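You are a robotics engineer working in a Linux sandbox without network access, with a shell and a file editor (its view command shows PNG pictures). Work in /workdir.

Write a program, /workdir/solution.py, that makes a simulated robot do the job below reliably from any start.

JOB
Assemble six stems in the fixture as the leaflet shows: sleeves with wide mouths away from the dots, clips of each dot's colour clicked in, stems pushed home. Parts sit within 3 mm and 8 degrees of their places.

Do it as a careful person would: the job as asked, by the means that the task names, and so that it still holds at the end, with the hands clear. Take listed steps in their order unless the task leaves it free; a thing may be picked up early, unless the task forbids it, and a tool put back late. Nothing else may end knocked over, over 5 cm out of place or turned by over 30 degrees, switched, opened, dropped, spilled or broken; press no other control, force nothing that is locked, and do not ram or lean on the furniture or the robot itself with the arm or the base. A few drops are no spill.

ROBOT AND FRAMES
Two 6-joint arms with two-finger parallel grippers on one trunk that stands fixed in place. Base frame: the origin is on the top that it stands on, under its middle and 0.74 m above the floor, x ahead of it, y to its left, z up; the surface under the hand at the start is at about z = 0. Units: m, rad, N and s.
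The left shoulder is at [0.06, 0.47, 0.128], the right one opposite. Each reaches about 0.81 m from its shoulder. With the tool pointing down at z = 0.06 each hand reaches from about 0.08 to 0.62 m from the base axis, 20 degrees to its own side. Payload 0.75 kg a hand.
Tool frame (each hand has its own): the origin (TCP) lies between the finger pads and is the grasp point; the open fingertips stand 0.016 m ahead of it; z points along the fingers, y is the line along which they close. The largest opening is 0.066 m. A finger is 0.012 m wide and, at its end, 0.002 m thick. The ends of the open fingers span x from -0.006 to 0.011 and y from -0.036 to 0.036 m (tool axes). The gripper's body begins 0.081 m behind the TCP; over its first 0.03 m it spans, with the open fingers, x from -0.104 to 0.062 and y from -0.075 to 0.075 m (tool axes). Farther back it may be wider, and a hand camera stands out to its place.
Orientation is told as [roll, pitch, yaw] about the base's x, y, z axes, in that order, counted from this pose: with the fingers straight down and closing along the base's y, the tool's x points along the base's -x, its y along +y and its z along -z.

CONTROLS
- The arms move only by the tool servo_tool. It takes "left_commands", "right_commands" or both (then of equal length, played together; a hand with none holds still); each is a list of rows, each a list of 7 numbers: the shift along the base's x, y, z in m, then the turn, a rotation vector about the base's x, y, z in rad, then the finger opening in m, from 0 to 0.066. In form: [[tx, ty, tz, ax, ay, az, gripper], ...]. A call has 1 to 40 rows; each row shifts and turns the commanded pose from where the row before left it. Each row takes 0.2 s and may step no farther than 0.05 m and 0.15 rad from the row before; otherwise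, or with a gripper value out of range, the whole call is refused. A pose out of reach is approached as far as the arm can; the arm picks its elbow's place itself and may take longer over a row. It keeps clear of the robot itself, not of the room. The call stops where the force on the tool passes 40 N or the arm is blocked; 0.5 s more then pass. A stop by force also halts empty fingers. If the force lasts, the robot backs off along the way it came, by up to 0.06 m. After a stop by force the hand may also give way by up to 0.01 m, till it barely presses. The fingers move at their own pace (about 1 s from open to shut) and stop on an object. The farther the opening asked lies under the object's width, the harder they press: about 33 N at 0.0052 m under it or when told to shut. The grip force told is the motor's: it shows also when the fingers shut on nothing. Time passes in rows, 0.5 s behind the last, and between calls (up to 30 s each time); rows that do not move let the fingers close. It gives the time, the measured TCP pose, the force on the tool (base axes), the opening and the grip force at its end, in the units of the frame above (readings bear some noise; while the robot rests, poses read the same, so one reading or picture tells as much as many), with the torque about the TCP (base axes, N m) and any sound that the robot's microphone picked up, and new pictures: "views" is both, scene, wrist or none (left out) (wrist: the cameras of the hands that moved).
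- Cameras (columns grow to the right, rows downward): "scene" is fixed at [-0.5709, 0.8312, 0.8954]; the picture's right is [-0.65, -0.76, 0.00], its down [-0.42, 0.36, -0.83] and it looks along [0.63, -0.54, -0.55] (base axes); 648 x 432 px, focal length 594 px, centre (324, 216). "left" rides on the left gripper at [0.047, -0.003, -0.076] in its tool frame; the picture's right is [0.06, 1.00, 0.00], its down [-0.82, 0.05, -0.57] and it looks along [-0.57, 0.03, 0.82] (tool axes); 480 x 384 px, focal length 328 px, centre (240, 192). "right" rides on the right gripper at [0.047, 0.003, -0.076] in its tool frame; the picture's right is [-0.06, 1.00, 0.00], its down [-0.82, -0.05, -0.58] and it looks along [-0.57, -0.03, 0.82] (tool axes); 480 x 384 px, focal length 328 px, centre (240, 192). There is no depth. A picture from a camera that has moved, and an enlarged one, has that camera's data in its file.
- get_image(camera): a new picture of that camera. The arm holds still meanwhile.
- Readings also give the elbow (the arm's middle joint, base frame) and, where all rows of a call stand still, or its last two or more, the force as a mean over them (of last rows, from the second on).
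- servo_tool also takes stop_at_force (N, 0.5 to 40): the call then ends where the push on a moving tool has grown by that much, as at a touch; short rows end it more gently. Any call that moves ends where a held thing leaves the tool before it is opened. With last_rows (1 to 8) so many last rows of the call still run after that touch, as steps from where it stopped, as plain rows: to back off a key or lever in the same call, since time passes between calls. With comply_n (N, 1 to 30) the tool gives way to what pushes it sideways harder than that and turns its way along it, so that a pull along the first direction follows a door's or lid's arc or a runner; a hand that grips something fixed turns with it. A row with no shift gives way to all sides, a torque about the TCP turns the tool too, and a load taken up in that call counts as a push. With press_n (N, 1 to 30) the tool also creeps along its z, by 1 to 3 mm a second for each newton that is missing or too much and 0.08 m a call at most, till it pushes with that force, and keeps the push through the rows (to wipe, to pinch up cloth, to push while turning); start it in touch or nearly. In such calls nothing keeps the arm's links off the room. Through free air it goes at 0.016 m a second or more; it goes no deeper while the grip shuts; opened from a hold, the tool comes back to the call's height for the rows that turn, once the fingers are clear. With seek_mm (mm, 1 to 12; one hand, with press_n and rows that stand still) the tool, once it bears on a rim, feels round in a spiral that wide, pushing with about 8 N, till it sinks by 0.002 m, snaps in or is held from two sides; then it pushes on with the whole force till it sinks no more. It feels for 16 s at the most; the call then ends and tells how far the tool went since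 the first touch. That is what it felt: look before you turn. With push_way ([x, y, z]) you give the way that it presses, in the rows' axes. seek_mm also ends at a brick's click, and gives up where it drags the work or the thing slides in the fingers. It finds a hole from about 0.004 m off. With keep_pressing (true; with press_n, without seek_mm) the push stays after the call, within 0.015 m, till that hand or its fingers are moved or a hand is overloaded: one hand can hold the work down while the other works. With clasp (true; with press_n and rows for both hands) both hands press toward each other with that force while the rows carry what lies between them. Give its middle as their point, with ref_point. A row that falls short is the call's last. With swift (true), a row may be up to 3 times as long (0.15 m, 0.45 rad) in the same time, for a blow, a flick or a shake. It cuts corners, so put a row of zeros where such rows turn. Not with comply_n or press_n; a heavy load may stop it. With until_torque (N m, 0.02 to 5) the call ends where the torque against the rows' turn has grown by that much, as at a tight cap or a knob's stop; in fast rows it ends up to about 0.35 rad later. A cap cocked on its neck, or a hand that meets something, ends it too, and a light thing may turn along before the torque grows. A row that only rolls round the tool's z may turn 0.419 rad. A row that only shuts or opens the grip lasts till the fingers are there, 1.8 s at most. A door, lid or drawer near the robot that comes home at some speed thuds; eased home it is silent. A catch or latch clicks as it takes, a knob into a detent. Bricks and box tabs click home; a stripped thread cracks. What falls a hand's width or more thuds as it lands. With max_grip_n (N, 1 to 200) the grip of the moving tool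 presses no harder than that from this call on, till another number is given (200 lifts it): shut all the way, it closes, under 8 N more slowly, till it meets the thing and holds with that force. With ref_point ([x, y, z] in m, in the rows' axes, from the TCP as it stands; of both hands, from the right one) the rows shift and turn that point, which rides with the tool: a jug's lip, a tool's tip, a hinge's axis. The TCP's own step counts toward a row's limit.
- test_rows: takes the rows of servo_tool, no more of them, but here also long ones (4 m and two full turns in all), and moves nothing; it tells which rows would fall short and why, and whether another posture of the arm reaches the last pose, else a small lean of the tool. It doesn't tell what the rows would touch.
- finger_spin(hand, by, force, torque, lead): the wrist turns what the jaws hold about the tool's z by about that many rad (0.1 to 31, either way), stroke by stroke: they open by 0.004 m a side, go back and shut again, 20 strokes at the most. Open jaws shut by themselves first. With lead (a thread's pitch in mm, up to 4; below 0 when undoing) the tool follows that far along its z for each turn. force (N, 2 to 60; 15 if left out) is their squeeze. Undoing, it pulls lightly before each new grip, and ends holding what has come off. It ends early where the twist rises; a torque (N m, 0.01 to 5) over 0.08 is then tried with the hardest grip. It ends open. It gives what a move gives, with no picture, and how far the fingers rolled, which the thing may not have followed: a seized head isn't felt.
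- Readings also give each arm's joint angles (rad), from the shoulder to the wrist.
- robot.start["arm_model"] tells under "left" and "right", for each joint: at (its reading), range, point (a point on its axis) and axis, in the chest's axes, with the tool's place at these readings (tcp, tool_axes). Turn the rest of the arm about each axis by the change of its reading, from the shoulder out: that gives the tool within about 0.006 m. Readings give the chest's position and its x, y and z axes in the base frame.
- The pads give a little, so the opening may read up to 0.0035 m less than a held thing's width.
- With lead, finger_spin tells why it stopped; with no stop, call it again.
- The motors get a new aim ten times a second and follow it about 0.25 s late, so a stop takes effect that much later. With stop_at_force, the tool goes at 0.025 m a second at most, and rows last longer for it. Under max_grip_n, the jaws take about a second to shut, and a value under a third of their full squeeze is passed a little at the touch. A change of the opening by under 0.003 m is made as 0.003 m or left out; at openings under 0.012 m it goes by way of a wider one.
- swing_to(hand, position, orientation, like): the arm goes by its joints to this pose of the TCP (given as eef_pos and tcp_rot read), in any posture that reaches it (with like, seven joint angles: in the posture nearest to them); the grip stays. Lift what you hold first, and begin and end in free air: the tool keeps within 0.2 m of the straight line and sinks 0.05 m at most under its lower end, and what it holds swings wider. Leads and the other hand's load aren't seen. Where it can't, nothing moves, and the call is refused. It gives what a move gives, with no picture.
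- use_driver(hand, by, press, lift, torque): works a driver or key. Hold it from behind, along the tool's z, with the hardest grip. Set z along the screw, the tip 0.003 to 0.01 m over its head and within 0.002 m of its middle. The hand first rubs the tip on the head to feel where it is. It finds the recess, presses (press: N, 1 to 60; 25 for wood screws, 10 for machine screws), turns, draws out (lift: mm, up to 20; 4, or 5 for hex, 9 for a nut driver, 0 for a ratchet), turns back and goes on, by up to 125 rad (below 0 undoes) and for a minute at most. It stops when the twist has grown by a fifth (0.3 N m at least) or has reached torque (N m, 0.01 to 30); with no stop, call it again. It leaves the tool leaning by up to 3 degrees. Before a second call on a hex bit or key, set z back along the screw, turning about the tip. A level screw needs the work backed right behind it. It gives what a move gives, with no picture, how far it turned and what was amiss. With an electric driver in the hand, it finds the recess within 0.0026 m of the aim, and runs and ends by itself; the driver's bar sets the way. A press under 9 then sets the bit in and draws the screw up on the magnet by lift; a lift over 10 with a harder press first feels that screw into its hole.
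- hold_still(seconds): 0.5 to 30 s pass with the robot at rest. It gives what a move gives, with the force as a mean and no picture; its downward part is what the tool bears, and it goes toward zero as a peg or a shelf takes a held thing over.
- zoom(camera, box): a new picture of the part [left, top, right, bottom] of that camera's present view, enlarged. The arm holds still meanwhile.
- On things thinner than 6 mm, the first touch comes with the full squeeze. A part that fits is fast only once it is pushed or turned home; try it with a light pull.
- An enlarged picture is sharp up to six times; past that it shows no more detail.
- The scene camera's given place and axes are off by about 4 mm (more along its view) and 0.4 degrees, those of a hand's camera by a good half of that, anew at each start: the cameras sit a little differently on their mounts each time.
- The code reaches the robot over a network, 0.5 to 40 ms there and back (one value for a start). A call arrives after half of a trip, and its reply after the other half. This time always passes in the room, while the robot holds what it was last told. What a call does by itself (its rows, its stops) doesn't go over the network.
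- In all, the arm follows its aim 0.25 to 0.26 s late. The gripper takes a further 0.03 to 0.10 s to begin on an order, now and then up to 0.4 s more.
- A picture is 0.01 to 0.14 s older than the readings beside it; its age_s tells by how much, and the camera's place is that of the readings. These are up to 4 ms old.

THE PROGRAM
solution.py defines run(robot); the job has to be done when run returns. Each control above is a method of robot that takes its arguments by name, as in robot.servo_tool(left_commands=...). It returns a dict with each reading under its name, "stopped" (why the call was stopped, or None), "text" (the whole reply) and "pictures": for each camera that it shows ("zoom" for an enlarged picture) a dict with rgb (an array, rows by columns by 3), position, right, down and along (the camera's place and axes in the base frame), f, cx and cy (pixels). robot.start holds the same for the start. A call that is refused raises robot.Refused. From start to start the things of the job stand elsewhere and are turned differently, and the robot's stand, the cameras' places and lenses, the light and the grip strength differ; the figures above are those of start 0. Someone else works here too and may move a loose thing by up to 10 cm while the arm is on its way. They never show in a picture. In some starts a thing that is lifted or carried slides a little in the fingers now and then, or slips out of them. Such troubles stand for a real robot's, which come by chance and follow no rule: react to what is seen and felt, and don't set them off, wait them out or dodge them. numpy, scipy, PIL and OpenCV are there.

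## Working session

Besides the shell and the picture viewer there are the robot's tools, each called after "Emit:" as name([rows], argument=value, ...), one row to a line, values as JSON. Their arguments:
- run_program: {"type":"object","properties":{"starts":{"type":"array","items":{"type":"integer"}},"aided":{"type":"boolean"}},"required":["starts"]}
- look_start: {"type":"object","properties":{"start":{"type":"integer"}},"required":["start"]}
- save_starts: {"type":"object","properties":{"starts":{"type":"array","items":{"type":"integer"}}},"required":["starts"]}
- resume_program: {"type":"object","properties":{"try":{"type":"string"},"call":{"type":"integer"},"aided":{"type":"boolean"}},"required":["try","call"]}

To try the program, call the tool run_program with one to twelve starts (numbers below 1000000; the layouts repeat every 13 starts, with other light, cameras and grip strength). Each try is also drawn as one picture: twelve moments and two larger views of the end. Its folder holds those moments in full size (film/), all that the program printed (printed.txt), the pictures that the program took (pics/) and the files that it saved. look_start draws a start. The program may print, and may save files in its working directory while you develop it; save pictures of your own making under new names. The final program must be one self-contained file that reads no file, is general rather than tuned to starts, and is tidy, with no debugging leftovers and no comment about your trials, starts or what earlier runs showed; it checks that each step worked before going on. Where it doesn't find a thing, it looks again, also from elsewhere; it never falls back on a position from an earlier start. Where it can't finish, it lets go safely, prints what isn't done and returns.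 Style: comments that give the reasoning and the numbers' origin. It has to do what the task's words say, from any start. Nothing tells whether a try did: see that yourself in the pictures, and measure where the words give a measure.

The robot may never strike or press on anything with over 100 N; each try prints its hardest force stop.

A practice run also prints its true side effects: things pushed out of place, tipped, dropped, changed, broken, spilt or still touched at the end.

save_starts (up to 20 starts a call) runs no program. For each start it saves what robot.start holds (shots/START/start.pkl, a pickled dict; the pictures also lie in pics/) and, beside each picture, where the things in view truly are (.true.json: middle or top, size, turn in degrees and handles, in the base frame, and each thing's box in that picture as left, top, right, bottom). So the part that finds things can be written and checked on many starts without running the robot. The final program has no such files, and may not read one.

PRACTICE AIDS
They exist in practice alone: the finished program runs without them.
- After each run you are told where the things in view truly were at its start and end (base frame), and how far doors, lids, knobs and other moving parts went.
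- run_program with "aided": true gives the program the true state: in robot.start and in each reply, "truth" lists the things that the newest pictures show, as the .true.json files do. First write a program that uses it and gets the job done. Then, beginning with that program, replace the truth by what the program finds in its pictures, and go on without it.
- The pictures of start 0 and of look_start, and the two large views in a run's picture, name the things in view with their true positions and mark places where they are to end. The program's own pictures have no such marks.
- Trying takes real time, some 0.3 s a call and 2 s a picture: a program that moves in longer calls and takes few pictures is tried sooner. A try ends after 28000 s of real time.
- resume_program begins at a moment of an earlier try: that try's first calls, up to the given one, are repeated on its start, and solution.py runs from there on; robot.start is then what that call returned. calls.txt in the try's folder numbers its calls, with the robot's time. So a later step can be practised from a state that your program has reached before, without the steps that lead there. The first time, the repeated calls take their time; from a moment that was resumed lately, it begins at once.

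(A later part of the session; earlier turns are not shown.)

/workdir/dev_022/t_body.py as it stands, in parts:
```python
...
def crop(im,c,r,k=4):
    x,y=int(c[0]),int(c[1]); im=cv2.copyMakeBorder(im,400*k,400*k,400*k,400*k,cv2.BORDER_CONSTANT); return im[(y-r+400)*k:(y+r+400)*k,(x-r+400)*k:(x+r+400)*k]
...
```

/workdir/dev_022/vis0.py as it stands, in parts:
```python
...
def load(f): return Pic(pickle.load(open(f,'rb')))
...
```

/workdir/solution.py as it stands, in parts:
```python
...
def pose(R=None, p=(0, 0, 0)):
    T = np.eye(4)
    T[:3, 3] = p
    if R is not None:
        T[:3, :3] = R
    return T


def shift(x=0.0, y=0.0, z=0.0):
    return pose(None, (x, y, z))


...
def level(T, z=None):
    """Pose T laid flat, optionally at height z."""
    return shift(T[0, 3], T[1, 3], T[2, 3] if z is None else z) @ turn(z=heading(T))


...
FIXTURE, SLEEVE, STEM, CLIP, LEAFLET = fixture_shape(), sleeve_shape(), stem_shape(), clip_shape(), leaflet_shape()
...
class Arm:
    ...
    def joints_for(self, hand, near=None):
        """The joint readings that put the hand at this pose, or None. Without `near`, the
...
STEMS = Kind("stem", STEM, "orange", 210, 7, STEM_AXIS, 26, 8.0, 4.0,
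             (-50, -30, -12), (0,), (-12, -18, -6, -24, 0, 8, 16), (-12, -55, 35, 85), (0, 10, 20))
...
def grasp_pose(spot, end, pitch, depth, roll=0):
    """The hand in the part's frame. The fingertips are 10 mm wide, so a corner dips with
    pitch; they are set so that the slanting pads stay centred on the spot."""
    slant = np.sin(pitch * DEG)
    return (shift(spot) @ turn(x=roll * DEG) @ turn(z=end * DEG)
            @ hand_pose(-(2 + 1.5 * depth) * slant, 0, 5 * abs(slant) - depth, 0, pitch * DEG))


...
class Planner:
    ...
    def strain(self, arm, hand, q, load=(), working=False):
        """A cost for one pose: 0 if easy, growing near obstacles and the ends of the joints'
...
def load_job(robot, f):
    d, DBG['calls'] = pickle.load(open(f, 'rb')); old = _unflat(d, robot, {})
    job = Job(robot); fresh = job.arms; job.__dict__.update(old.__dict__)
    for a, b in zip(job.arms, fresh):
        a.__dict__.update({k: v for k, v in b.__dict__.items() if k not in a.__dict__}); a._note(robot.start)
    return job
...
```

```bash
cd /workdir; awk '/STEP fit_stem 0/{f=1} f' runs/027_start7/log.txt | grep -v " known" | cut -c1-200 | head -120
```

```text
[101 168s] STEP fit_stem 0 real 139s
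[101 168s]  CHOSE ('stem', '(-169.4,185.9,5.5|0.0,0.0,-97.1)', 'left', 1.7, '(-50.0,0.0,-4.0|0.0,0.0,0.0)', 'square')
[102 172s]   r 15 [ 218.7 -428.7  105.3] g66  -> [ 408.4 -418.3  221.1] F [-6.6, -0.3, -3.1] w65.7 
[102 172s]   go (88.0,-425.6,199.3|0.0,0.1,0.8) off [4.5 2.2 6. ]
[103 176s]   l 16 [-263.5 -195.  -114.9] g66  -> [144.5 237.7 110.7] F [0.9, -0.3, 2.8] w65.9 
[103 176s]   go (-163.3,235.6,90.0|0.0,0.0,-97.1) off [-1.7  1.   4.5]
[104 176s]    match stem pic104 score 0.84 n 123 d [ 0.2  1.5 -1.7 -0.1  0.4 -0.5] wh 0.59 m 84 0.08s
[104 176s]    match stem pic104 score 0.57 n 156 d [ 8.4 -1.4  0.3 -0.   0.  -0.5] wh 0.80 m 50 0.15s
[104 176s]   located stem (-168.0,185.3,5.5|0.0,0.2,-97.6) hand (-165.0,236.6,96.0|-0.9,-0.5,-97.1)
[105 177s]   l 3 [  5.1  -0.9 -64.4] g66  -> [149.1 236.1  49. ] F [0.9, -0.7, 2.8] w65.9 
[105 177s]   go (-161.4,234.8,31.5|0.0,0.0,-97.6) off [ 0.  -0.4  2.5]
[106 177s]    match stem pic106 score 0.82 n 122 d [ 0.6  0.1 -0.1 -0.   0.5  0.1] wh 0.60 m 81 0.08s
[106 177s]   located stem (-167.9,185.0,5.5|-0.0,0.3,-97.5) hand (-161.3,234.9,33.9|-0.1,-0.1,-97.3)
[107 178s]   l 3 [  0.3  -0.  -16.4] g26  -> [149.4 235.1  31.2] F [2.8, -0.4, 2.9] w26.0 
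[107 178s]   go (-161.4,234.6,17.5|0.0,0.0,-97.5) off [-0.  -1.  -1.5]
[108 179s]   l 2 [ 0.2  1.  -5.5] g26  -> [148.7 237.5  24.4] F [0.4, 0.5, 1.8] w26.0 
[108 179s]   go (-161.4,234.6,10.5|0.0,0.0,-97.5) off [-0.8  1.4 -1.2]
[109 180s]   l 2 [ 0.8 -1.3  0. ] g26  -> [148.9 235.9  23.6] F [1.5, -2.9, 1.9] w26.0 
[109 180s]   go (-161.4,234.6,9.3|0.3,0.1,-97.5) off [-0.6 -0.4 -0.8]
[110 181s]   l 1 [ 0. -0. -3.] g26  -> [148.8 235.7  22.3] F [0.3, -0.2, 2.3] w26.0 
[111 182s]   l 1 [ 0. -0. -3.] g26  -> [149.2 235.   19.6] F [1.6, -1.6, 3.0] w26.0 
[112 182s]   l 1 [ 0. -0. -3.] g26  -> [149.5 234.8  17. ] F [-0.5, -0.9, 5.9] w26.0 
[113 183s]   l 1 [ 0. -0. -3.] g26  -> [149.5 234.8  16.9] F [1.4, 2.0, 16.2] w26.0 
[114 184s]   l 1 [-0.   0.   5.2] g26  -> [149.4 234.8  17. ] F [0.7, -2.5, 0.3] w25.8 
[114 184s]   felt True (-161.7,232.9,1.7|0.3,-0.4,-97.4)
[115 185s]   l 1 [0. 0. 0.] g0  -> [148.8 235.8  16.9] F [1.4, -2.2, 1.9] w8.0 
[116 186s]   l 3 [ 2.2 -6.9 24.5] g0  -> [149.1 235.1  35.1] F [-0.3, 0.2, -5.5] w8.0 
[116 186s]   go (-162.3,234.1,17.7|0.2,0.0,-97.4) off [ 0.8 -0.5  2.3]
[117 188s]   l 4 [-2.  -0.6 69.8] g0  -> [147.7 234.2 103.7] F [0.5, 0.7, -4.7] w8.0 
[117 188s]   go (-162.0,233.7,90.0|0.4,-0.1,-97.2) off [ 0.6 -0.3 -1.2]
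[118 190s]   l 7 [  49.3 -187.1   -3.8] g0  -> [200.7  47.2  99.3] F [-2.0, 8.8, -0.9] w8.0 
[118 190s]   go (-114.5,45.2,88.3|0.0,0.0,-90.0) off [ 3.5  1.1 -6.6]
[119 190s]    match stem pic119 score 0.83 n 103 d [ 1.1 -0.1 -1.5  0.3  2.3  0.2] wh 0.53 m 71 0.15s
[119 190s]   held (49.4,0.0,5.2|0.0,-0.0,0.0) -> (50.5,-0.1,3.7|0.3,2.2,0.2)
[119 190s]    match fix pic119 score 0.82 n 221 d [-0.3 -0.8  0.4 -0.1 -0.1  0.1] wh 0.23 m 147 0.22s
[119 190s]   located fix (0.0,0.0,0.0|0.0,0.0,0.0) hand (-110.6,47.1,81.5|-0.4,1.4,-89.7)
[119 190s]    match sleeve pic119 score 0.56 n 44 d [ 0.4  0.  -0.   0.   0.4  0.1] wh 0.29 m 14 0.13s
[119 190s]   located sleeve (-119.4,-0.7,42.5|0.1,-0.6,-89.9) hand (-110.6,47.2,81.5|-0.4,1.3,-89.8)
[120 192s]   l 6 [ -7.8 208.2  -9.7] g0  -> [193.5 249.2  94.7] F [2.4, -4.9, 0.3] w8.0 
[120 192s]   go (-119.6,252.5,67.8|-0.3,-2.2,-90.1) off [ 2.9 -3.  11.1]
[121 193s]   l 4 [ -3.9 -11.7 -47.4] g0  -> [189.6 238.2  51.1] F [2.4, -0.5, 4.3] w8.0 
[121 193s]   go (-119.6,237.5,37.8|-0.3,-2.2,-90.1) off [-1.9  0.7 -2.4]
[122 194s]   l 2 [  5.2 -17.6   6.4] g0  -> [191.3 225.8  53.6] F [-3.3, 5.8, -1.5] w8.0 
[122 194s]   go (-119.5,225.5,37.8|-0.3,-2.2,-90.1) off [-0.2  0.1 -0. ]
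[123 194s]    match stem pic123 score 0.80 n 107 d [-0.8  0.3 -0.  -0.   1.1  0.3] wh 0.56 m 67 0.27s
[123 194s]   held (50.5,-0.1,3.7|0.3,2.2,0.2) -> (49.6,0.2,3.7|0.3,3.4,0.5)
[123 194s]    match sleeve pic123 score 0.00 n 0 d [0. 0. 0. 0. 0. 0.] wh 0.00 m -inf 0.01s
[123 194s]   located sleeve NONE hand (-119.8,225.6,37.8|-0.4,-2.1,-90.1)
[124 196s]   l 3 [ 0.  -8.8 -0.7] g0  -> [192.  219.1  51.8] F [-2.0, 5.0, 1.4] w8.0 
[124 196s]   go (-119.6,216.6,36.9|-0.3,-3.4,-90.4) off [ 0.4  1.9 -1. ]
[125 197s]   l 3 [-0.9 -7.8  1.1] g0  -> [191.3 209.9  52. ] F [-1.8, 5.3, -0.8] w8.0 
[125 197s]   go (-119.6,209.6,36.9|-0.3,-3.4,-90.4) off [-0.5 -0.4 -0.9]
[126 198s]   l 3 [  1.  -14.5   1. ] g0  -> [192.  195.4  52.7] F [-2.1, 5.4, -0.3] w8.0 
[126 198s]   go (-119.6,194.3,36.9|-0.3,-3.4,-90.4) off [ 0.   0.4 -0.4]
[127 199s]   l 2 [  0.1 -15.5   0.5] g0  -> [192.7 185.2  51.3] F [-1.9, 12.9, -0.5] w8.0 
[127 199s]   go (-119.5,178.9,36.9|-0.3,-3.4,-90.4) off [ 0.7  5.6 -1.8]
[127 199s] MISHAP the stem is stuck
[128 199s] TRUTH [('gresle', [340, -191, 13], -87.0, 0), ('oraste', [214, 333, 6], -96.0, 1), ('gresle', [303, -414, 13], 54.0, 0), ('oraste', [196, 141, 49], -91.0, 11), ('gresle', [426, -428, 13], 1
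[129 200s]   l 4 [ 2.6  1.2 62.4] g0  -> [193.3 180.4 108.4] F [0.6, 1.6, -4.9] w8.0 
[129 200s]   go (-118.3,186.8,90.0|-0.5,-2.3,-90.3) off [ 1.1 -7.2  2. ]
[130 202s]   l 4 [   1.6 -132.4  -11.1] g0  -> [194.7  47.7 102.9] F [-2.2, 7.6, -2.0] w8.0 
[130 202s]   go (-114.3,47.2,86.9|-0.3,-3.4,-90.4) off [-2.8 -0.7 -2.1]
[131 202s]    match stem pic131 score 0.77 n 99 d [ 1.1  0.1 -0.1 -0.3 -3.8 -0.1] wh 0.49 m 59 0.16s
[131 202s]   held (49.6,0.2,3.7|0.3,3.4,0.5) -> (50.7,0.4,3.5|0.0,-0.4,0.3)
[131 202s]    match fix pic131 score 0.80 n 237 d [-0.2 -0.7  0.1 -0.1  0.  -0.1] wh 0.23 m 152 0.16s
[131 202s]   located fix (0.0,0.0,0.0|0.0,0.0,0.0) hand (-116.9,46.8,84.8|-0.7,-2.5,-91.2)
[131 202s]    match sleeve pic131 score 0.27 n 56 d [ 0.8 -0.7  0.1  0.9  0.1  0.6] wh 0.33 m 4 0.05s
[131 202s]   located sleeve NONE hand (-116.9,46.8,84.8|-0.7,-2.5,-91.2)
[132 204s]   l 6 [ -2.4 207.7 -11.4] g0  -> [194.2 251.   96. ] F [3.0, -4.4, 0.1] w8.0 
[132 204s]   go (-119.9,253.0,70.4|-0.0,0.4,-90.2) off [ 4.4 -0.9 10.3]
[133 205s]   l 4 [ -5.8 -14.1 -46.5] g0  -> [189.9 236.   52.3] F [2.1, -0.6, 2.0] w8.0 
[133 205s]   go (-119.9,238.0,40.4|-0.0,0.4,-90.2) off [-0.7 -1.3 -3.3]
[134 206s]   l 2 [  3.2 -14.7   7.2] g0  -> [191.4 226.8  55.6] F [-1.7, 5.6, -1.4] w8.0 
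[134 206s]   go (-119.8,226.0,40.4|-0.0,0.4,-90.2) off [ 0.7  1.5 -0.1]
[135 206s]    match stem pic135 score 0.80 n 96 d [-0.1  0.   0.1 -0.  -1.8 -0. ] wh 0.48 m 60 0.22s
[135 206s]   held (50.7,0.4,3.5|0.0,-0.4,0.3) -> (50.6,0.4,3.6|0.0,-2.2,0.3)
[135 206s]    match sleeve pic135 score 0.00 n 0 d [0. 0. 0. 0. 0. 0.] wh 0.00 m -inf 0.01s
[135 206s]   located sleeve NONE hand (-119.1,227.5,40.3|-0.2,1.0,-90.1)
[136 208s]   l 3 [-0.8 -9.5  1.5] g0  -> [189.9 217.5  57.1] F [-1.9, 6.0, -0.9] w8.0 
[136 208s]   go (-119.9,217.9,41.9|-0.0,2.2,-90.2) off [-0.6  0.3  0. ]
[137 208s]   l 1 [ 0.6 -7.3  0. ] g0  -> [190.5 209.3  56.6] F [-1.6, 7.0, -1.0] w8.0 
[137 208s]   go (-119.9,210.9,41.9|-0.0,2.2,-90.2) off [-0.1 -0.9 -0.6]
[138 209s]   l 2 [  0.2 -14.3   0.7] g0  -> [191.2 195.6  56.6] F [-1.2, 4.8, -1.4] w8.0 
[138 209s]   go (-119.8,195.6,41.9|-0.0,2.2,-90.2) off [ 0.6  0.6 -0.7]
[139 211s]   l 3 [ -0.8 -16.    0.9] g0  -> [191.6 181.5  56.8] F [-3.2, 9.0, -0.4] w8.0 
[139 211s]   go (-119.8,180.3,41.9|-0.0,2.2,-90.2) off [ 0.8  1.8 -0.6]
[140 212s]   l 3 [ -0.6 -16.9   0.9] g0  -> [191.1 165.7  58.1] F [-1.1, 7.7, -1.3] w8.0 
[140 212s]   go (-119.8,164.9,41.9|-0.0,2.2,-90.2) off [0.2 1.1 0.5]
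[141 213s]   l 3 [  0.  -16.4  -0.3] g0  -> [192.1 147.5  56.9] F [-2.3, 6.8, -0.1] w8.0 
[141 213s]   go (-119.8,149.6,41.9|-0.0,2.2,-90.2) off [ 1. -2. -1.]
[142 214s]   l 2 [ -0.8 -13.5   1.2] g0  -> [190.5 134.4  58.6] F [-2.4, 7.5, -1.5] w8.0 
[142 214s]   go (-119.7,134.3,41.9|-0.0,2.2,-90.2) off [-0.9  0.4  0.5]
[143 215s]   l 3 [  1.4 -15.4  -0.4] g0  -> [191.  119.   58.2] F [-1.8, 6.4, -0.4] w8.0 
[143 215s]   go (-119.7,118.9,41.9|-0.0,2.2,-90.2) off [-0.4  0.3 -0.1]
[144 216s]   l 2 [  0.5 -15.5   0.3] g0  -> [191.2 102.8  57.7] F [-2.3, 7.4, -0.9] w8.0 
[144 216s]   go (-119.7,103.6,41.9|-0.0,2.2,-90.2) off [-0.3 -0.7 -0.8]
[145 217s]   l 2 [  0.5 -14.6   1. ] g0  -> [191.9  89.2  58. ] F [-2.4, 7.7, -1.0] w8.0 
[145 217s]   go (-119.7,88.3,41.9|-0.0,2.2,-90.2) off [ 0.3  1.  -0.7]
[146 218s]   l 3 [ -0.1 -16.3   0.9] g0  -> [191.5  71.7  59.3] F [-1.2, 9.4, -1.0] w8.0 
[146 218s]   go (-119.6,72.9,41.9|-0.0,2.2,-90.2) off [-0.3 -1.2  0.4]
[147 219s]   l 1 [0. 0. 0.] g26  -> [191.6  70.6  59.6] F [-1.8, 6.3, -0.1] w25.8 
[148 220s]   l 3 [ 0.6 -3.2 28.1] g26  -> [192.9  68.3  76.8] F [-0.2, 0.7, -4.7] w25.8 
[148 220s]   go (-119.8,69.9,60.5|0.0,2.4,-90.0) off [ 1.5 -1.6 -0.8]
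[149 221s]   l 5 [  3.2 110.4  -7. ] g6  -> [195.9 171.5  80.7] F [1.5, -6.0, -0.8] w5.9 
[149 221s]   go (-119.7,169.3,56.5|0.0,-20.0,-89.9) off [ 1.7 -2.6  6.5]
[150 223s]   l 5 [ -3.8  -9.2 -32.9] g6  -> [193.8 164.6  53.8] F [1.4, -0.2, 3.8] w5.9 
[150 223s]   go (-119.6,157.3,38.0|0.0,-20.0,-89.9) off [-1.4  2.3 -1.8]
[151 224s]   l 3 [  4.7 -20.1   6.5] g6  -> [196.  149.3  55.3] F [-2.8, 5.1, 0.0] w5.9 
[151 224s]   go (-119.6,144.3,38.0|0.0,-20.0,-89.9) off [ 0.8 -0.2 -0.4]
[152 225s]   l 4 [ -1.5 -15.9   0.3] g6  -> [195.8 132.8  54.8] F [-1.3, 7.0, -1.6] w5.9 
[152 225s]   go (-119.6,127.3,38.0|0.0,-20.0,-89.9) off [ 0.4  0.2 -1.1]
[153 227s]   l 3 [ -0.4 -17.    1.2] g6  -> [195.3 115.3  56.7] F [-1.4, 6.3, -0.3] w5.9 
[153 227s]   go (-119.6,110.3,38.0|0.0,-20.0,-89.9) off [ 0.1 -0.4  0.7]
[154 228s]   l 3 [ -0.1 -13.7  -0.4] g6  -> [195.4 102.3  55. ] F [-1.9, 6.5, 1.0] w5.9 
[154 228s]   go (-119.5,96.3,38.0|0.0,-20.0,-89.9) off [-0.1  0.5 -1.2]
[155 229s]   l 3 [ 0.4 -9.2  1.2] g6  -> [196.5  93.3  55.6] F [-2.3, 6.2, -1.0] w5.9 
[155 229s]   go (-119.5,87.3,38.0|0.0,-20.0,-89.9) off [ 0.8  0.4 -0.7]
[156 230s]   l 1 [-0. -3.  0.] g6  -> [196.3  90.7  55.8] F [-2.5, 6.2, -0.5] w5.9 
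[157 230s]   l 1 [-0. -3.  0.] g6  -> [196.3  87.4  56.1] F [-1.2, 7.5, -0.3] w5.9 
[158 231s]   l 1 [-0. -3.  0.] g6  -> [196.8  85.6  55.1] F [-2.1, 8.1, -0.6] w5.9 
```

```bash
cd /workdir; grep "TRUTH" runs/027_start7/log.txt | head -1; cat > tmp/ov.sh <<'E'
#!/bin/bash
# usage: ov.sh run_dir_glob cols scale n1 n2 ...
r=$(ls -d /workdir/runs/$1* | head -1); c=$2; s=$3; shift 3
python3 /workdir/tmp/grid.py /workdir/tmp/a.png $c $s $(for n in "$@"; do if [ -f $r/o/$n.jpg ]; then echo $r/o/$n.jpg; elif [ -f $r/$n.jpg ]; then echo $r/$n.jpg; else echo $r/$n.png; fi; done)
E
cat tmp/grid.py; tmp/ov.sh 027_start7 2 0.8 119 123 135 scene128
```

```text
[128 199s] TRUTH [('gresle', [340, -191, 13], -87.0, 0), ('oraste', [214, 333, 6], -96.0, 1), ('gresle', [303, -414, 13], 54.0, 0), ('oraste', [196, 141, 49], -91.0, 11), ('gresle', [426, -428, 13], 1.0, 0), ('oraste', [291, 358, 6], -86.0, 1), ('gresle', [-4, -236, 13], 74.0, 0), ('oraste', [340, 399, 6], -94.0, 1), ('gresle', [195, 0, 55], -90.0, 15), ('oraste', [385, 297, 6], -89.0, 1), ('gresle', [473, -281, 13], -168.0, 0), ('oraste', [489, 413, 6], -91.0, 1), ('redcli', [211, -205, 20], -96.0, 0), ('blucli', [203, -281, 20], -96.0, 0), ('grecli', [194, -357, 20], -96.0, 0), ('blucli', [198, -319, 20], -96.0, 0)]
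import sys,cv2,numpy as np,glob
# usage: grid.py out cols scale files...
out,cols,sc=sys.argv[1],int(sys.argv[2]),float(sys.argv[3])
L=[]
for f in sys.argv[4:]:
    im=cv2.imread(f); im=cv2.resize(im,(int(480*sc),int(480*sc*im.shape[0]/im.shape[1])),interpolation=cv2.INTER_CUBIC if sc*480>im.shape[1] else cv2.INTER_AREA)
    c=np.zeros((int(384*sc),int(480*sc),3),np.uint8); h=min(c.shape[0],im.shape[0]); c[:h]=im[:h]
    cv2.putText(c,f.split('/')[-1][:-4],(4,14),0,0.5,(0,255,255),1); L.append(c)
while len(L)%cols: L.append(np.zeros_like(L[0]))
cv2.imwrite(out,np.vstack([np.hstack(L[i:i+cols]) for i in range(0,len(L),cols)]))
```

View /workdir/tmp/a.png

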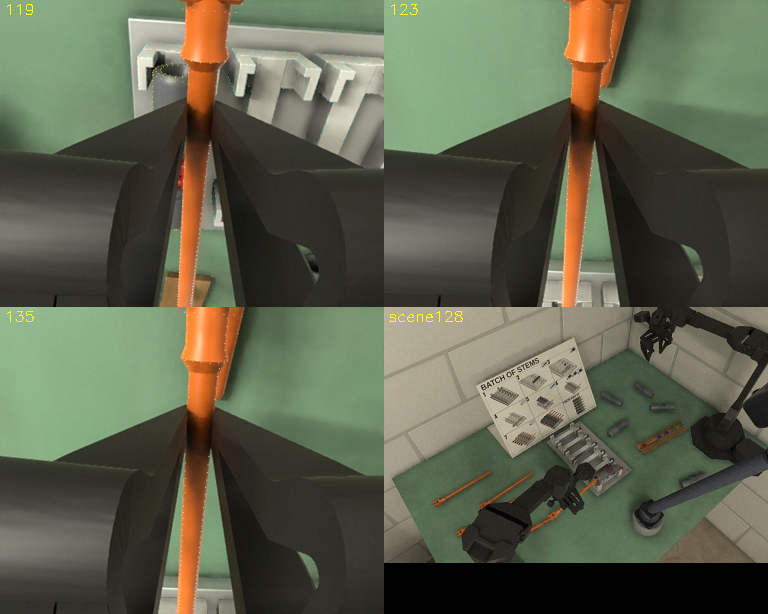

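```bash
cd /workdir; grep -E "STEP|MISHAP|CHOSE|TRUE|FINAL|PREPARED" runs/027_start5/log.txt | cut -c1-190
```

```text
[49 99s] PREPARED ['red', 'blue', 'green', 'blue', 'green', 'red'] 19 (314.0,2.8,0.6|-0.0,-0.0,0.1) (312.2,3.2,0.4|-0.0,-0.1,0.6) [('sl', 49, -231, 12, 0.58), ('sl', 184, -277, 12, 0.53), ('
[49 99s] STEP fit_sleeve 0 real 99s
[49 99s]  CHOSE ('sleeve', '(183.8,-277.4,12.5|0.0,0.0,176.0)', 'right', 1.7, '(-1.4,0.0,-4.6|0.0,-16.0,180.0)', 'square')
[73 132s]   TRUE [('sleeve', [194, 2, 43], -90.0, 0)]
[73 132s] STEP fit_clip 0 real 118s
[73 132s]  CHOSE ('red clip', '(-128.9,-167.6,20.0|0.0,0.0,-102.1)', 'right', 0.0, '(-0.8,0.0,0.9|0.0,-16.0,180.0)', 'square')
[106 163s] STEP fit_stem 0 real 134s
[106 163s]  CHOSE ('stem', '(-160.1,219.0,5.5|0.0,0.0,-61.0)', 'left', 2.5, '(-51.1,0.0,-3.3|0.0,8.0,0.0)', 'square')
[131 191s] MISHAP the stem is stuck
[169 229s]   TRUE [('stem', [193, -31, 43], -91.0, 2), ('sleeve', [194, 1, 44], -91.0, 2), ('clip', [194, -1, 57], -91.0, 2)]
[169 229s] STEP fit_sleeve 1 real 171s
[169 229s]  CHOSE ('sleeve', '(-5.8,-488.7,12.5|0.0,0.0,23.3)', 'right', 1.3, '(1.6,0.0,-6.0|0.0,0.0,180.0)', 'square')
[190 263s]   TRUE [('sleeve', [243, 2, 43], -90.0, 0)]
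[190 263s] STEP fit_sleeve 2 real 186s
[190 263s]  CHOSE ('sleeve', '(49.1,-231.1,12.5|0.0,0.0,-103.7)', 'right', 0.0, '(1.6,0.0,-6.0|0.0,0.0,180.0)', 'square')
[197 270s]  CHOSE ('sleeve', '(142.7,-405.4,12.5|0.0,0.0,95.4)', 'right', 0.0, '(1.6,0.0,-6.0|0.0,0.0,180.0)', 'square')
[217 298s]   TRUE [('sleeve', [291, 2, 43], -90.0, 0)]
[217 298s] STEP fit_sleeve 3 real 205s
[217 298s]  CHOSE ('sleeve', '(16.2,-356.2,12.5|0.0,0.0,-93.0)', 'right', 0.0, '(1.6,0.0,-6.0|0.0,0.0,0.0)', 'square')
[243 330s]   TRUE [('sleeve', [339, 2, 43], -90.0, 0)]
[243 330s] STEP fit_sleeve 4 real 220s
[243 330s]  CHOSE ('sleeve', '(-52.8,-360.4,12.5|0.0,0.0,73.7)', 'right', 0.0, '(0.1,0.0,-5.3|0.0,8.0,0.0)', 'square')
[279 376s]   TRUE [('sleeve', [387, 2, 43], -90.0, 0)]
[279 376s] STEP fit_sleeve 5 real 242s
[279 376s]  CHOSE ('sleeve', '(105.4,-241.5,12.5|0.0,0.0,-113.8)', 'right', 0.0, '(-2.7,0.0,-4.0|0.0,23.0,0.0)', 'square')
[301 400s]   TRUE [('sleeve', [435, 2, 43], -90.0, 0)]
[301 400s] STEP fit_clip 1 real 254s
[301 400s]  CHOSE ('blue clip', '(-148.5,-278.8,20.0|0.0,0.0,-100.1)', 'right', 1.4, '(0.4,-0.0,0.2|0.0,8.0,180.0)', 'square')
[329 432s] STEP fit_clip 2 real 269s
[329 432s]  CHOSE ('green clip', '(-155.1,-316.0,20.0|0.0,0.0,-95.6)', 'right', 1.2, '(0.7,-0.0,0.8|0.0,15.0,180.0)', 'SHUNT')
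[349 452s]  CHOSE ('green clip', '(-100.1,-331.0,3.5|0.0,0.0,-100.7)', 'right', 2.8, '(0.4,-0.0,0.2|0.0,8.0,180.0)', 'square')
[352 454s]  CHOSE ('green clip', '(-99.6,-332.5,3.5|0.0,0.0,78.8)', 'right', 1.4, '(-0.4,0.0,0.2|0.0,8.0,0.0)', 'square')
[379 482s] STEP fit_clip 3 real 294s
[379 482s]  CHOSE ('blue clip', '(-142.3,-241.7,20.0|0.0,0.0,-103.9)', 'right', 0.3, '(0.0,0.0,-0.5|0.0,0.0,180.0)', 'square')
[407 513s] STEP fit_clip 4 real 309s
[407 513s]  CHOSE ('green clip', '(-162.0,-353.1,20.0|0.0,0.0,-99.0)', 'right', 2.3, '(1.3,-0.0,1.8|0.0,28.0,180.0)', 'SHUNT')
[427 534s]  CHOSE ('green clip', '(-106.9,-367.9,3.5|0.0,0.0,-100.6)', 'right', 0.6, '(-0.8,0.0,0.9|0.0,-16.0,180.0)', 'square')
[460 568s] STEP fit_clip 5 real 334s
[460 568s]  CHOSE ('red clip', '(-135.0,-204.5,20.0|0.0,0.0,-99.7)', 'right', 4.1, '(-0.8,0.0,0.9|0.0,-16.0,180.0)', 'square')
[489 596s] STEP fit_stem 1 real 348s
[489 596s]  CHOSE ('stem', '(22.4,221.0,5.5|0.0,0.0,-96.2)', 'left', 0.0, '(-48.3,0.0,-3.0|0.0,-12.0,0.0)', 'square')
[540 653s]   TRUE [('sleeve', [244, 1, 43], -90.0, 0), ('stem', [243, -31, 40], -90.0, 0), ('clip', [244, -2, 55], -91.0, 0)]
[540 653s] STEP fit_stem 2 real 372s
[540 653s]  CHOSE ('stem', '(-41.7,246.4,5.5|0.0,0.0,-100.3)', 'left', 0.0, '(-48.3,0.0,-3.0|0.0,-12.0,0.0)', 'square')
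[591 705s]   TRUE [('stem', [292, -31, 40], -90.0, 0), ('sleeve', [292, 1, 43], -90.0, 0), ('clip', [292, -2, 55], 90.0, 0)]
[591 705s] STEP fit_stem 3 real 396s
[591 705s]  CHOSE ('stem', '(78.5,302.2,5.5|0.0,0.0,-87.5)', 'left', 0.0, '(-48.3,0.0,-3.0|0.0,-12.0,0.0)', 'square')
[642 758s]   TRUE [('sleeve', [339, 1, 43], -90.0, 0), ('stem', [340, -31, 40], -90.0, 0), ('clip', [339, -2, 55], -87.0, 0)]
[642 758s] STEP fit_stem 4 real 422s
[642 758s]  CHOSE ('stem', '(118.4,304.0,5.5|0.0,0.0,-90.5)', 'left', 0.0, '(-48.3,0.0,-3.0|0.0,-12.0,0.0)', 'square')
[692 812s]   TRUE [('sleeve', [387, 1, 43], -90.0, 0), ('stem', [387, -32, 40], -90.0, 0)]
[692 812s] STEP fit_stem 5 real 448s
[692 812s]  CHOSE ('stem', '(242.1,346.2,5.5|0.0,0.0,43.0)', 'left', 0.0, '(-48.3,0.0,-3.0|0.0,-12.0,0.0)', 'square')
[743 872s]   TRUE [('sleeve', [435, 1, 43], -90.0, 0), ('stem', [435, -32, 40], -90.0, 0)]
[745 877s] FINAL [('gresle', [435, 1, 43], -90.0, 0), ('oraste', [193, -31, 43], -91.0, 2), ('gresle', [244, 1, 43], -90.0, 0), ('oraste', [292, -31, 40], -90.0, 0), ('gresle', [387, 1, 43],
```

```bash
cd /workdir; awk '/STEP fit_clip 2/{f=1} /STEP fit_clip 3/{f=0} f' runs/027_start5/log.txt | grep -E "match clip|CHOSE|held|located clip" | cut -c1-170
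```

```text
[329 432s]  CHOSE ('green clip', '(-155.1,-316.0,20.0|0.0,0.0,-95.6)', 'right', 1.2, '(0.7,-0.0,0.8|0.0,15.0,180.0)', 'SHUNT')
[331 435s]    match clip pic331 score 0.77 n 96 d [-0.2 -0.4 -0.2  0.1  0.  -4.5] wh 1.00 m 56 0.10s
[331 435s]    match clip pic331 score 0.64 n 101 d [-1.4  0.5 -0.  -0.1 -0.  -4.4] wh 1.00 m 41 0.03s
[331 435s]   located clip (-155.4,-315.7,20.0|0.1,0.0,-100.1) hand (-149.3,-298.2,106.0|-0.5,13.9,84.3)
[333 436s]    match clip pic333 score 0.74 n 85 d [ 0.3  0.4 -0.5 -0.3  0.  -0.6] wh 1.00 m 46 0.04s
[333 436s]   located clip (-155.1,-316.0,19.9|-0.3,0.0,-100.7) hand (-155.1,-309.7,48.9|0.1,15.4,80.6)
[349 452s]  CHOSE ('green clip', '(-100.1,-331.0,3.5|0.0,0.0,-100.7)', 'right', 2.8, '(0.4,-0.0,0.2|0.0,8.0,180.0)', 'square')
[352 454s]    match clip pic352 score 0.64 n 96 d [-1.4 -0.  -0.2  0.2  0.  -2.8] wh 1.00 m 39 0.02s
[352 454s]    match clip pic352 score 0.65 n 101 d [-1.3 -0.8 -0.2 -0.3 -0.1 -0.5] wh 1.00 m 42 0.01s
[352 454s]   located clip (-99.6,-332.5,3.5|-0.2,-0.1,78.8) hand (-97.6,-318.9,91.6|0.0,8.2,79.1)
[352 454s]  CHOSE ('green clip', '(-99.6,-332.5,3.5|0.0,0.0,78.8)', 'right', 1.4, '(-0.4,0.0,0.2|0.0,8.0,0.0)', 'square')
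[353 454s]    match clip pic353 score 0.66 n 101 d [ 0.4  0.3  0.1 -0.2 -0.   0.4] wh 1.00 m 44 0.03s
[353 454s]    match clip pic353 score 0.68 n 96 d [-2.6 -0.2 -0.2  0.1  0.  -0.4] wh 1.00 m 44 0.01s
[353 454s]   located clip (-99.8,-332.1,3.5|-0.2,0.0,79.2) hand (-97.6,-318.9,91.5|0.1,8.2,79.1)
[355 456s]    match clip pic355 score 0.57 n 91 d [ 0.   0.2  0.2  0.2 -0.  -0.8] wh 1.00 m 30 0.03s
[355 456s]   located clip (-100.0,-332.0,3.5|0.2,-0.0,78.5) hand (-99.7,-329.8,31.8|0.5,8.1,79.4)
[363 468s]    match clip pic363 score 0.61 n 45 d [ 1.7  0.3  0.9 -4.7  2.5 -1.3] wh 0.51 m 16 0.03s
[363 468s]   held (0.8,0.0,0.1|0.0,-8.1,0.0) -> (2.4,0.3,1.2|-4.6,-5.7,-1.4)
[366 470s]    match clip pic366 score 0.46 n 51 d [-1.5 -0.5 -0.3  0.5 -1.1 -0.1] wh 0.57 m 10 0.05s
[366 470s]   held (2.4,0.3,1.2|-4.6,-5.7,-1.4) -> (0.9,-0.2,0.8|-4.0,-6.8,-1.4)
[371 475s]    match clip pic371 score 0.69 n 90 d [-1.1 -0.1  0.1  2.9  3.9  0.4] wh 1.00 m 42 0.04s
[371 475s]   located clip (-23.6,-2.5,58.5|1.4,3.6,-90.2) hand (-25.7,-3.0,64.6|4.1,4.7,-88.2)
```

```bash
cd /workdir; cat > tmp/t1.py <<'E'
import sys; sys.path.insert(0,'/workdir'); import os; os.chdir('/workdir/tmp')
from solution import *
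import solution as S
class R: 
    start=pickle.load(open('/workdir/runs/027_start7/start.pkl','rb')); Refused=Exception
r=R()
job=load_job(r,'/workdir/runs/027_start7/ck/fit_stem0.pkl'); plan=job.plan; arm=job.arms[1]
print(arm.limits.round(2))
key=(0,SLEEVE)
stem_at=lambda tip: level(job.built[key]) @ shift(tip - 108, 0, 1)
part=[p for p in plan.loose if p.kind is STEMS and abs(p.pose[0,3]+169)<5][0]
for spot in (-50,-30,-12):
  for pitch in (8,0,-6,-12,-18,-24):
    h=grasp_pose(spot,0,pitch,4)
    out=[]
    for place in (shift(z=20)@stem_at(70),stem_at(-90),part.pose):
        q=arm.joints_for(place@h); out.append((round(float(plan.strain(arm,place@h,q,working=True)),1), None if q is None else q.round(2).tolist()))
    print(spot,pitch,out)
E
python3 tmp/t1.py
```

```text
[[-1.13  1.35]
 [-1.82  1.22]
 [ 0.03  3.11]
 [-3.05  3.05]
 [-1.83  2.2 ]
 [-3.05  3.05]]
-50 8 [(0.0, [1.24, 0.33, 1.65, 0.01, 1.29, -0.34]), (0.0, [1.06, -0.07, 2.27, -0.02, 1.06, -0.49]), (0.0, [1.23, 0.0, 2.35, -0.03, 0.91, -0.43])]
-50 0 [(0.0, [1.21, 0.24, 1.77, 0.05, 1.12, -0.37]), (0.0, [1.0, -0.15, 2.35, 0.05, 0.93, -0.58]), (0.0, [1.18, -0.07, 2.44, 0.05, 0.77, -0.53])]
-50 -6 [(0.0, [1.19, 0.18, 1.86, 0.1, 1.0, -0.41]), (0.0, [0.96, -0.2, 2.42, 0.13, 0.84, -0.68]), (0.0, [1.13, -0.13, 2.51, 0.14, 0.67, -0.64])]
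-50 -12 [(0.0, [1.17, 0.13, 1.94, 0.15, 0.87, -0.47]), (0.0, [0.9, -0.26, 2.48, 0.24, 0.76, -0.81]), (0.0, [1.08, -0.18, 2.57, 0.27, 0.58, -0.8])]
-50 -18 [(0.0, [1.15, 0.08, 2.03, 0.23, 0.74, -0.55]), (0.0, [0.84, -0.3, 2.54, 0.38, 0.68, -0.98]), (0.0, [1.02, -0.21, 2.63, 0.46, 0.5, -1.02])]
-50 -24 [(0.0, [1.13, 0.04, 2.11, 0.35, 0.62, -0.67]), (0.0, [0.77, -0.33, 2.6, 0.56, 0.63, -1.19]), (0.0, [0.95, -0.24, 2.69, 0.72, 0.45, -1.33])]
-30 8 [(0.0, [1.25, 0.39, 1.56, 0.01, 1.33, -0.32]), (0.0, [1.09, -0.01, 2.21, -0.02, 1.07, -0.46]), (0.0, [1.26, 0.05, 2.29, -0.02, 0.93, -0.4])]
-30 0 [(0.0, [1.23, 0.3, 1.68, 0.05, 1.15, -0.36]), (0.0, [1.04, -0.09, 2.3, 0.05, 0.93, -0.55]), (0.0, [1.22, -0.02, 2.38, 0.05, 0.78, -0.49])]
-30 -6 [(0.0, [1.21, 0.24, 1.78, 0.09, 1.02, -0.39]), (0.0, [1.0, -0.15, 2.36, 0.13, 0.84, -0.63]), (0.0, [1.18, -0.08, 2.45, 0.13, 0.68, -0.59])]
-30 -12 [(0.0, [1.19, 0.18, 1.87, 0.15, 0.89, -0.45]), (0.0, [0.95, -0.2, 2.42, 0.23, 0.75, -0.75]), (0.0, [1.13, -0.12, 2.51, 0.25, 0.58, -0.73])]
-30 -18 [(0.0, [1.17, 0.14, 1.96, 0.22, 0.76, -0.52]), (0.0, [0.9, -0.24, 2.49, 0.36, 0.66, -0.91]), (0.0, [1.08, -0.16, 2.58, 0.43, 0.49, -0.95])]
-30 -24 [(0.0, [1.15, 0.1, 2.04, 0.33, 0.63, -0.63]), (0.0, [0.84, -0.28, 2.55, 0.55, 0.6, -1.12]), (0.0, [1.02, -0.19, 2.64, 0.7, 0.42, -1.25])]
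-12 8 [(0.0, [1.26, 0.44, 1.47, 0.01, 1.36, -0.31]), (0.0, [1.11, 0.03, 2.15, -0.02, 1.08, -0.44]), (0.2, [1.28, 0.1, 2.23, -0.01, 0.94, -0.38])]
-12 0 [(0.0, [1.24, 0.35, 1.6, 0.05, 1.18, -0.34]), (0.0, [1.07, -0.05, 2.24, 0.05, 0.94, -0.51]), (0.0, [1.24, 0.02, 2.32, 0.05, 0.79, -0.47])]
-12 -6 [(0.0, [1.23, 0.29, 1.7, 0.09, 1.05, -0.38]), (0.0, [1.03, -0.1, 2.31, 0.12, 0.84, -0.6]), (0.0, [1.21, -0.03, 2.39, 0.13, 0.69, -0.55])]
-12 -12 [(0.0, [1.21, 0.23, 1.8, 0.14, 0.91, -0.42]), (0.0, [0.99, -0.15, 2.37, 0.22, 0.74, -0.7]), (0.0, [1.17, -0.08, 2.46, 0.24, 0.58, -0.69])]
-12 -18 [(0.0, [1.19, 0.18, 1.89, 0.21, 0.78, -0.49]), (0.0, [0.94, -0.2, 2.44, 0.35, 0.65, -0.85]), (0.0, [1.12, -0.12, 2.53, 0.41, 0.48, -0.88])]
-12 -24 [(0.0, [1.17, 0.14, 1.98, 0.31, 0.64, -0.59]), (0.0, [0.89, -0.23, 2.51, 0.53, 0.58, -1.06]), (0.0, [1.07, -0.14, 2.59, 0.68, 0.4, -1.18])]
```

```bash
cd /workdir; cat > tmp/crop.py <<'E'
import sys,pickle,cv2,numpy as np,glob
# usage: crop.py run name halfmm n1 n2 ... -> tmp/a.png ; raw crops round the last match of that name
run=glob.glob('/workdir/runs/'+sys.argv[1]+'*')[0]; name=sys.argv[2]; half=float(sys.argv[3]); L=[]
for n in sys.argv[4:]:
    d=pickle.load(open(f'{run}/o/{n}.pkl','rb')); im=cv2.imdecode(d['png'],1)[...,::-1]
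    m=max([m for m in d['ms'] if m['name']==name],key=lambda m:m['score']); p=m['pose'][:3,3]; f=d['data']['f']
    c=p[:2]/p[2]*f+[d['data']['cx']-.5,d['data']['cy']-.5]; h=half/p[2]*f; s=150/h
    M=np.array([[s,0,150-s*c[0]],[0,s,150-s*c[1]]]); t=cv2.warpAffine(cv2.convertScaleAbs(im,alpha=1.3),M,(300,300),flags=cv2.INTER_CUBIC)
    cv2.putText(t,n,(4,14),0,0.5,(0,255,255),1); L.append(t)
cols=min(4,len(L))
while len(L)%cols: L.append(np.zeros_like(L[0]))
cv2.imwrite('/workdir/tmp/a.png',np.vstack([np.hstack(L[i:i+cols]) for i in range(0,len(L),cols)]))
E
python3 tmp/crop.py 027_start5 clip 18 331 333 352 355 363 366 371 $(awk '/STEP fit_clip 3/{f=1} /STEP fit_clip 4/{f=0} f' runs/027_start5/log.txt | grep -oE "match clip pic[0-9]+" | grep -oE "[0-9]+" | uniq)
```

```text
(no output)
```

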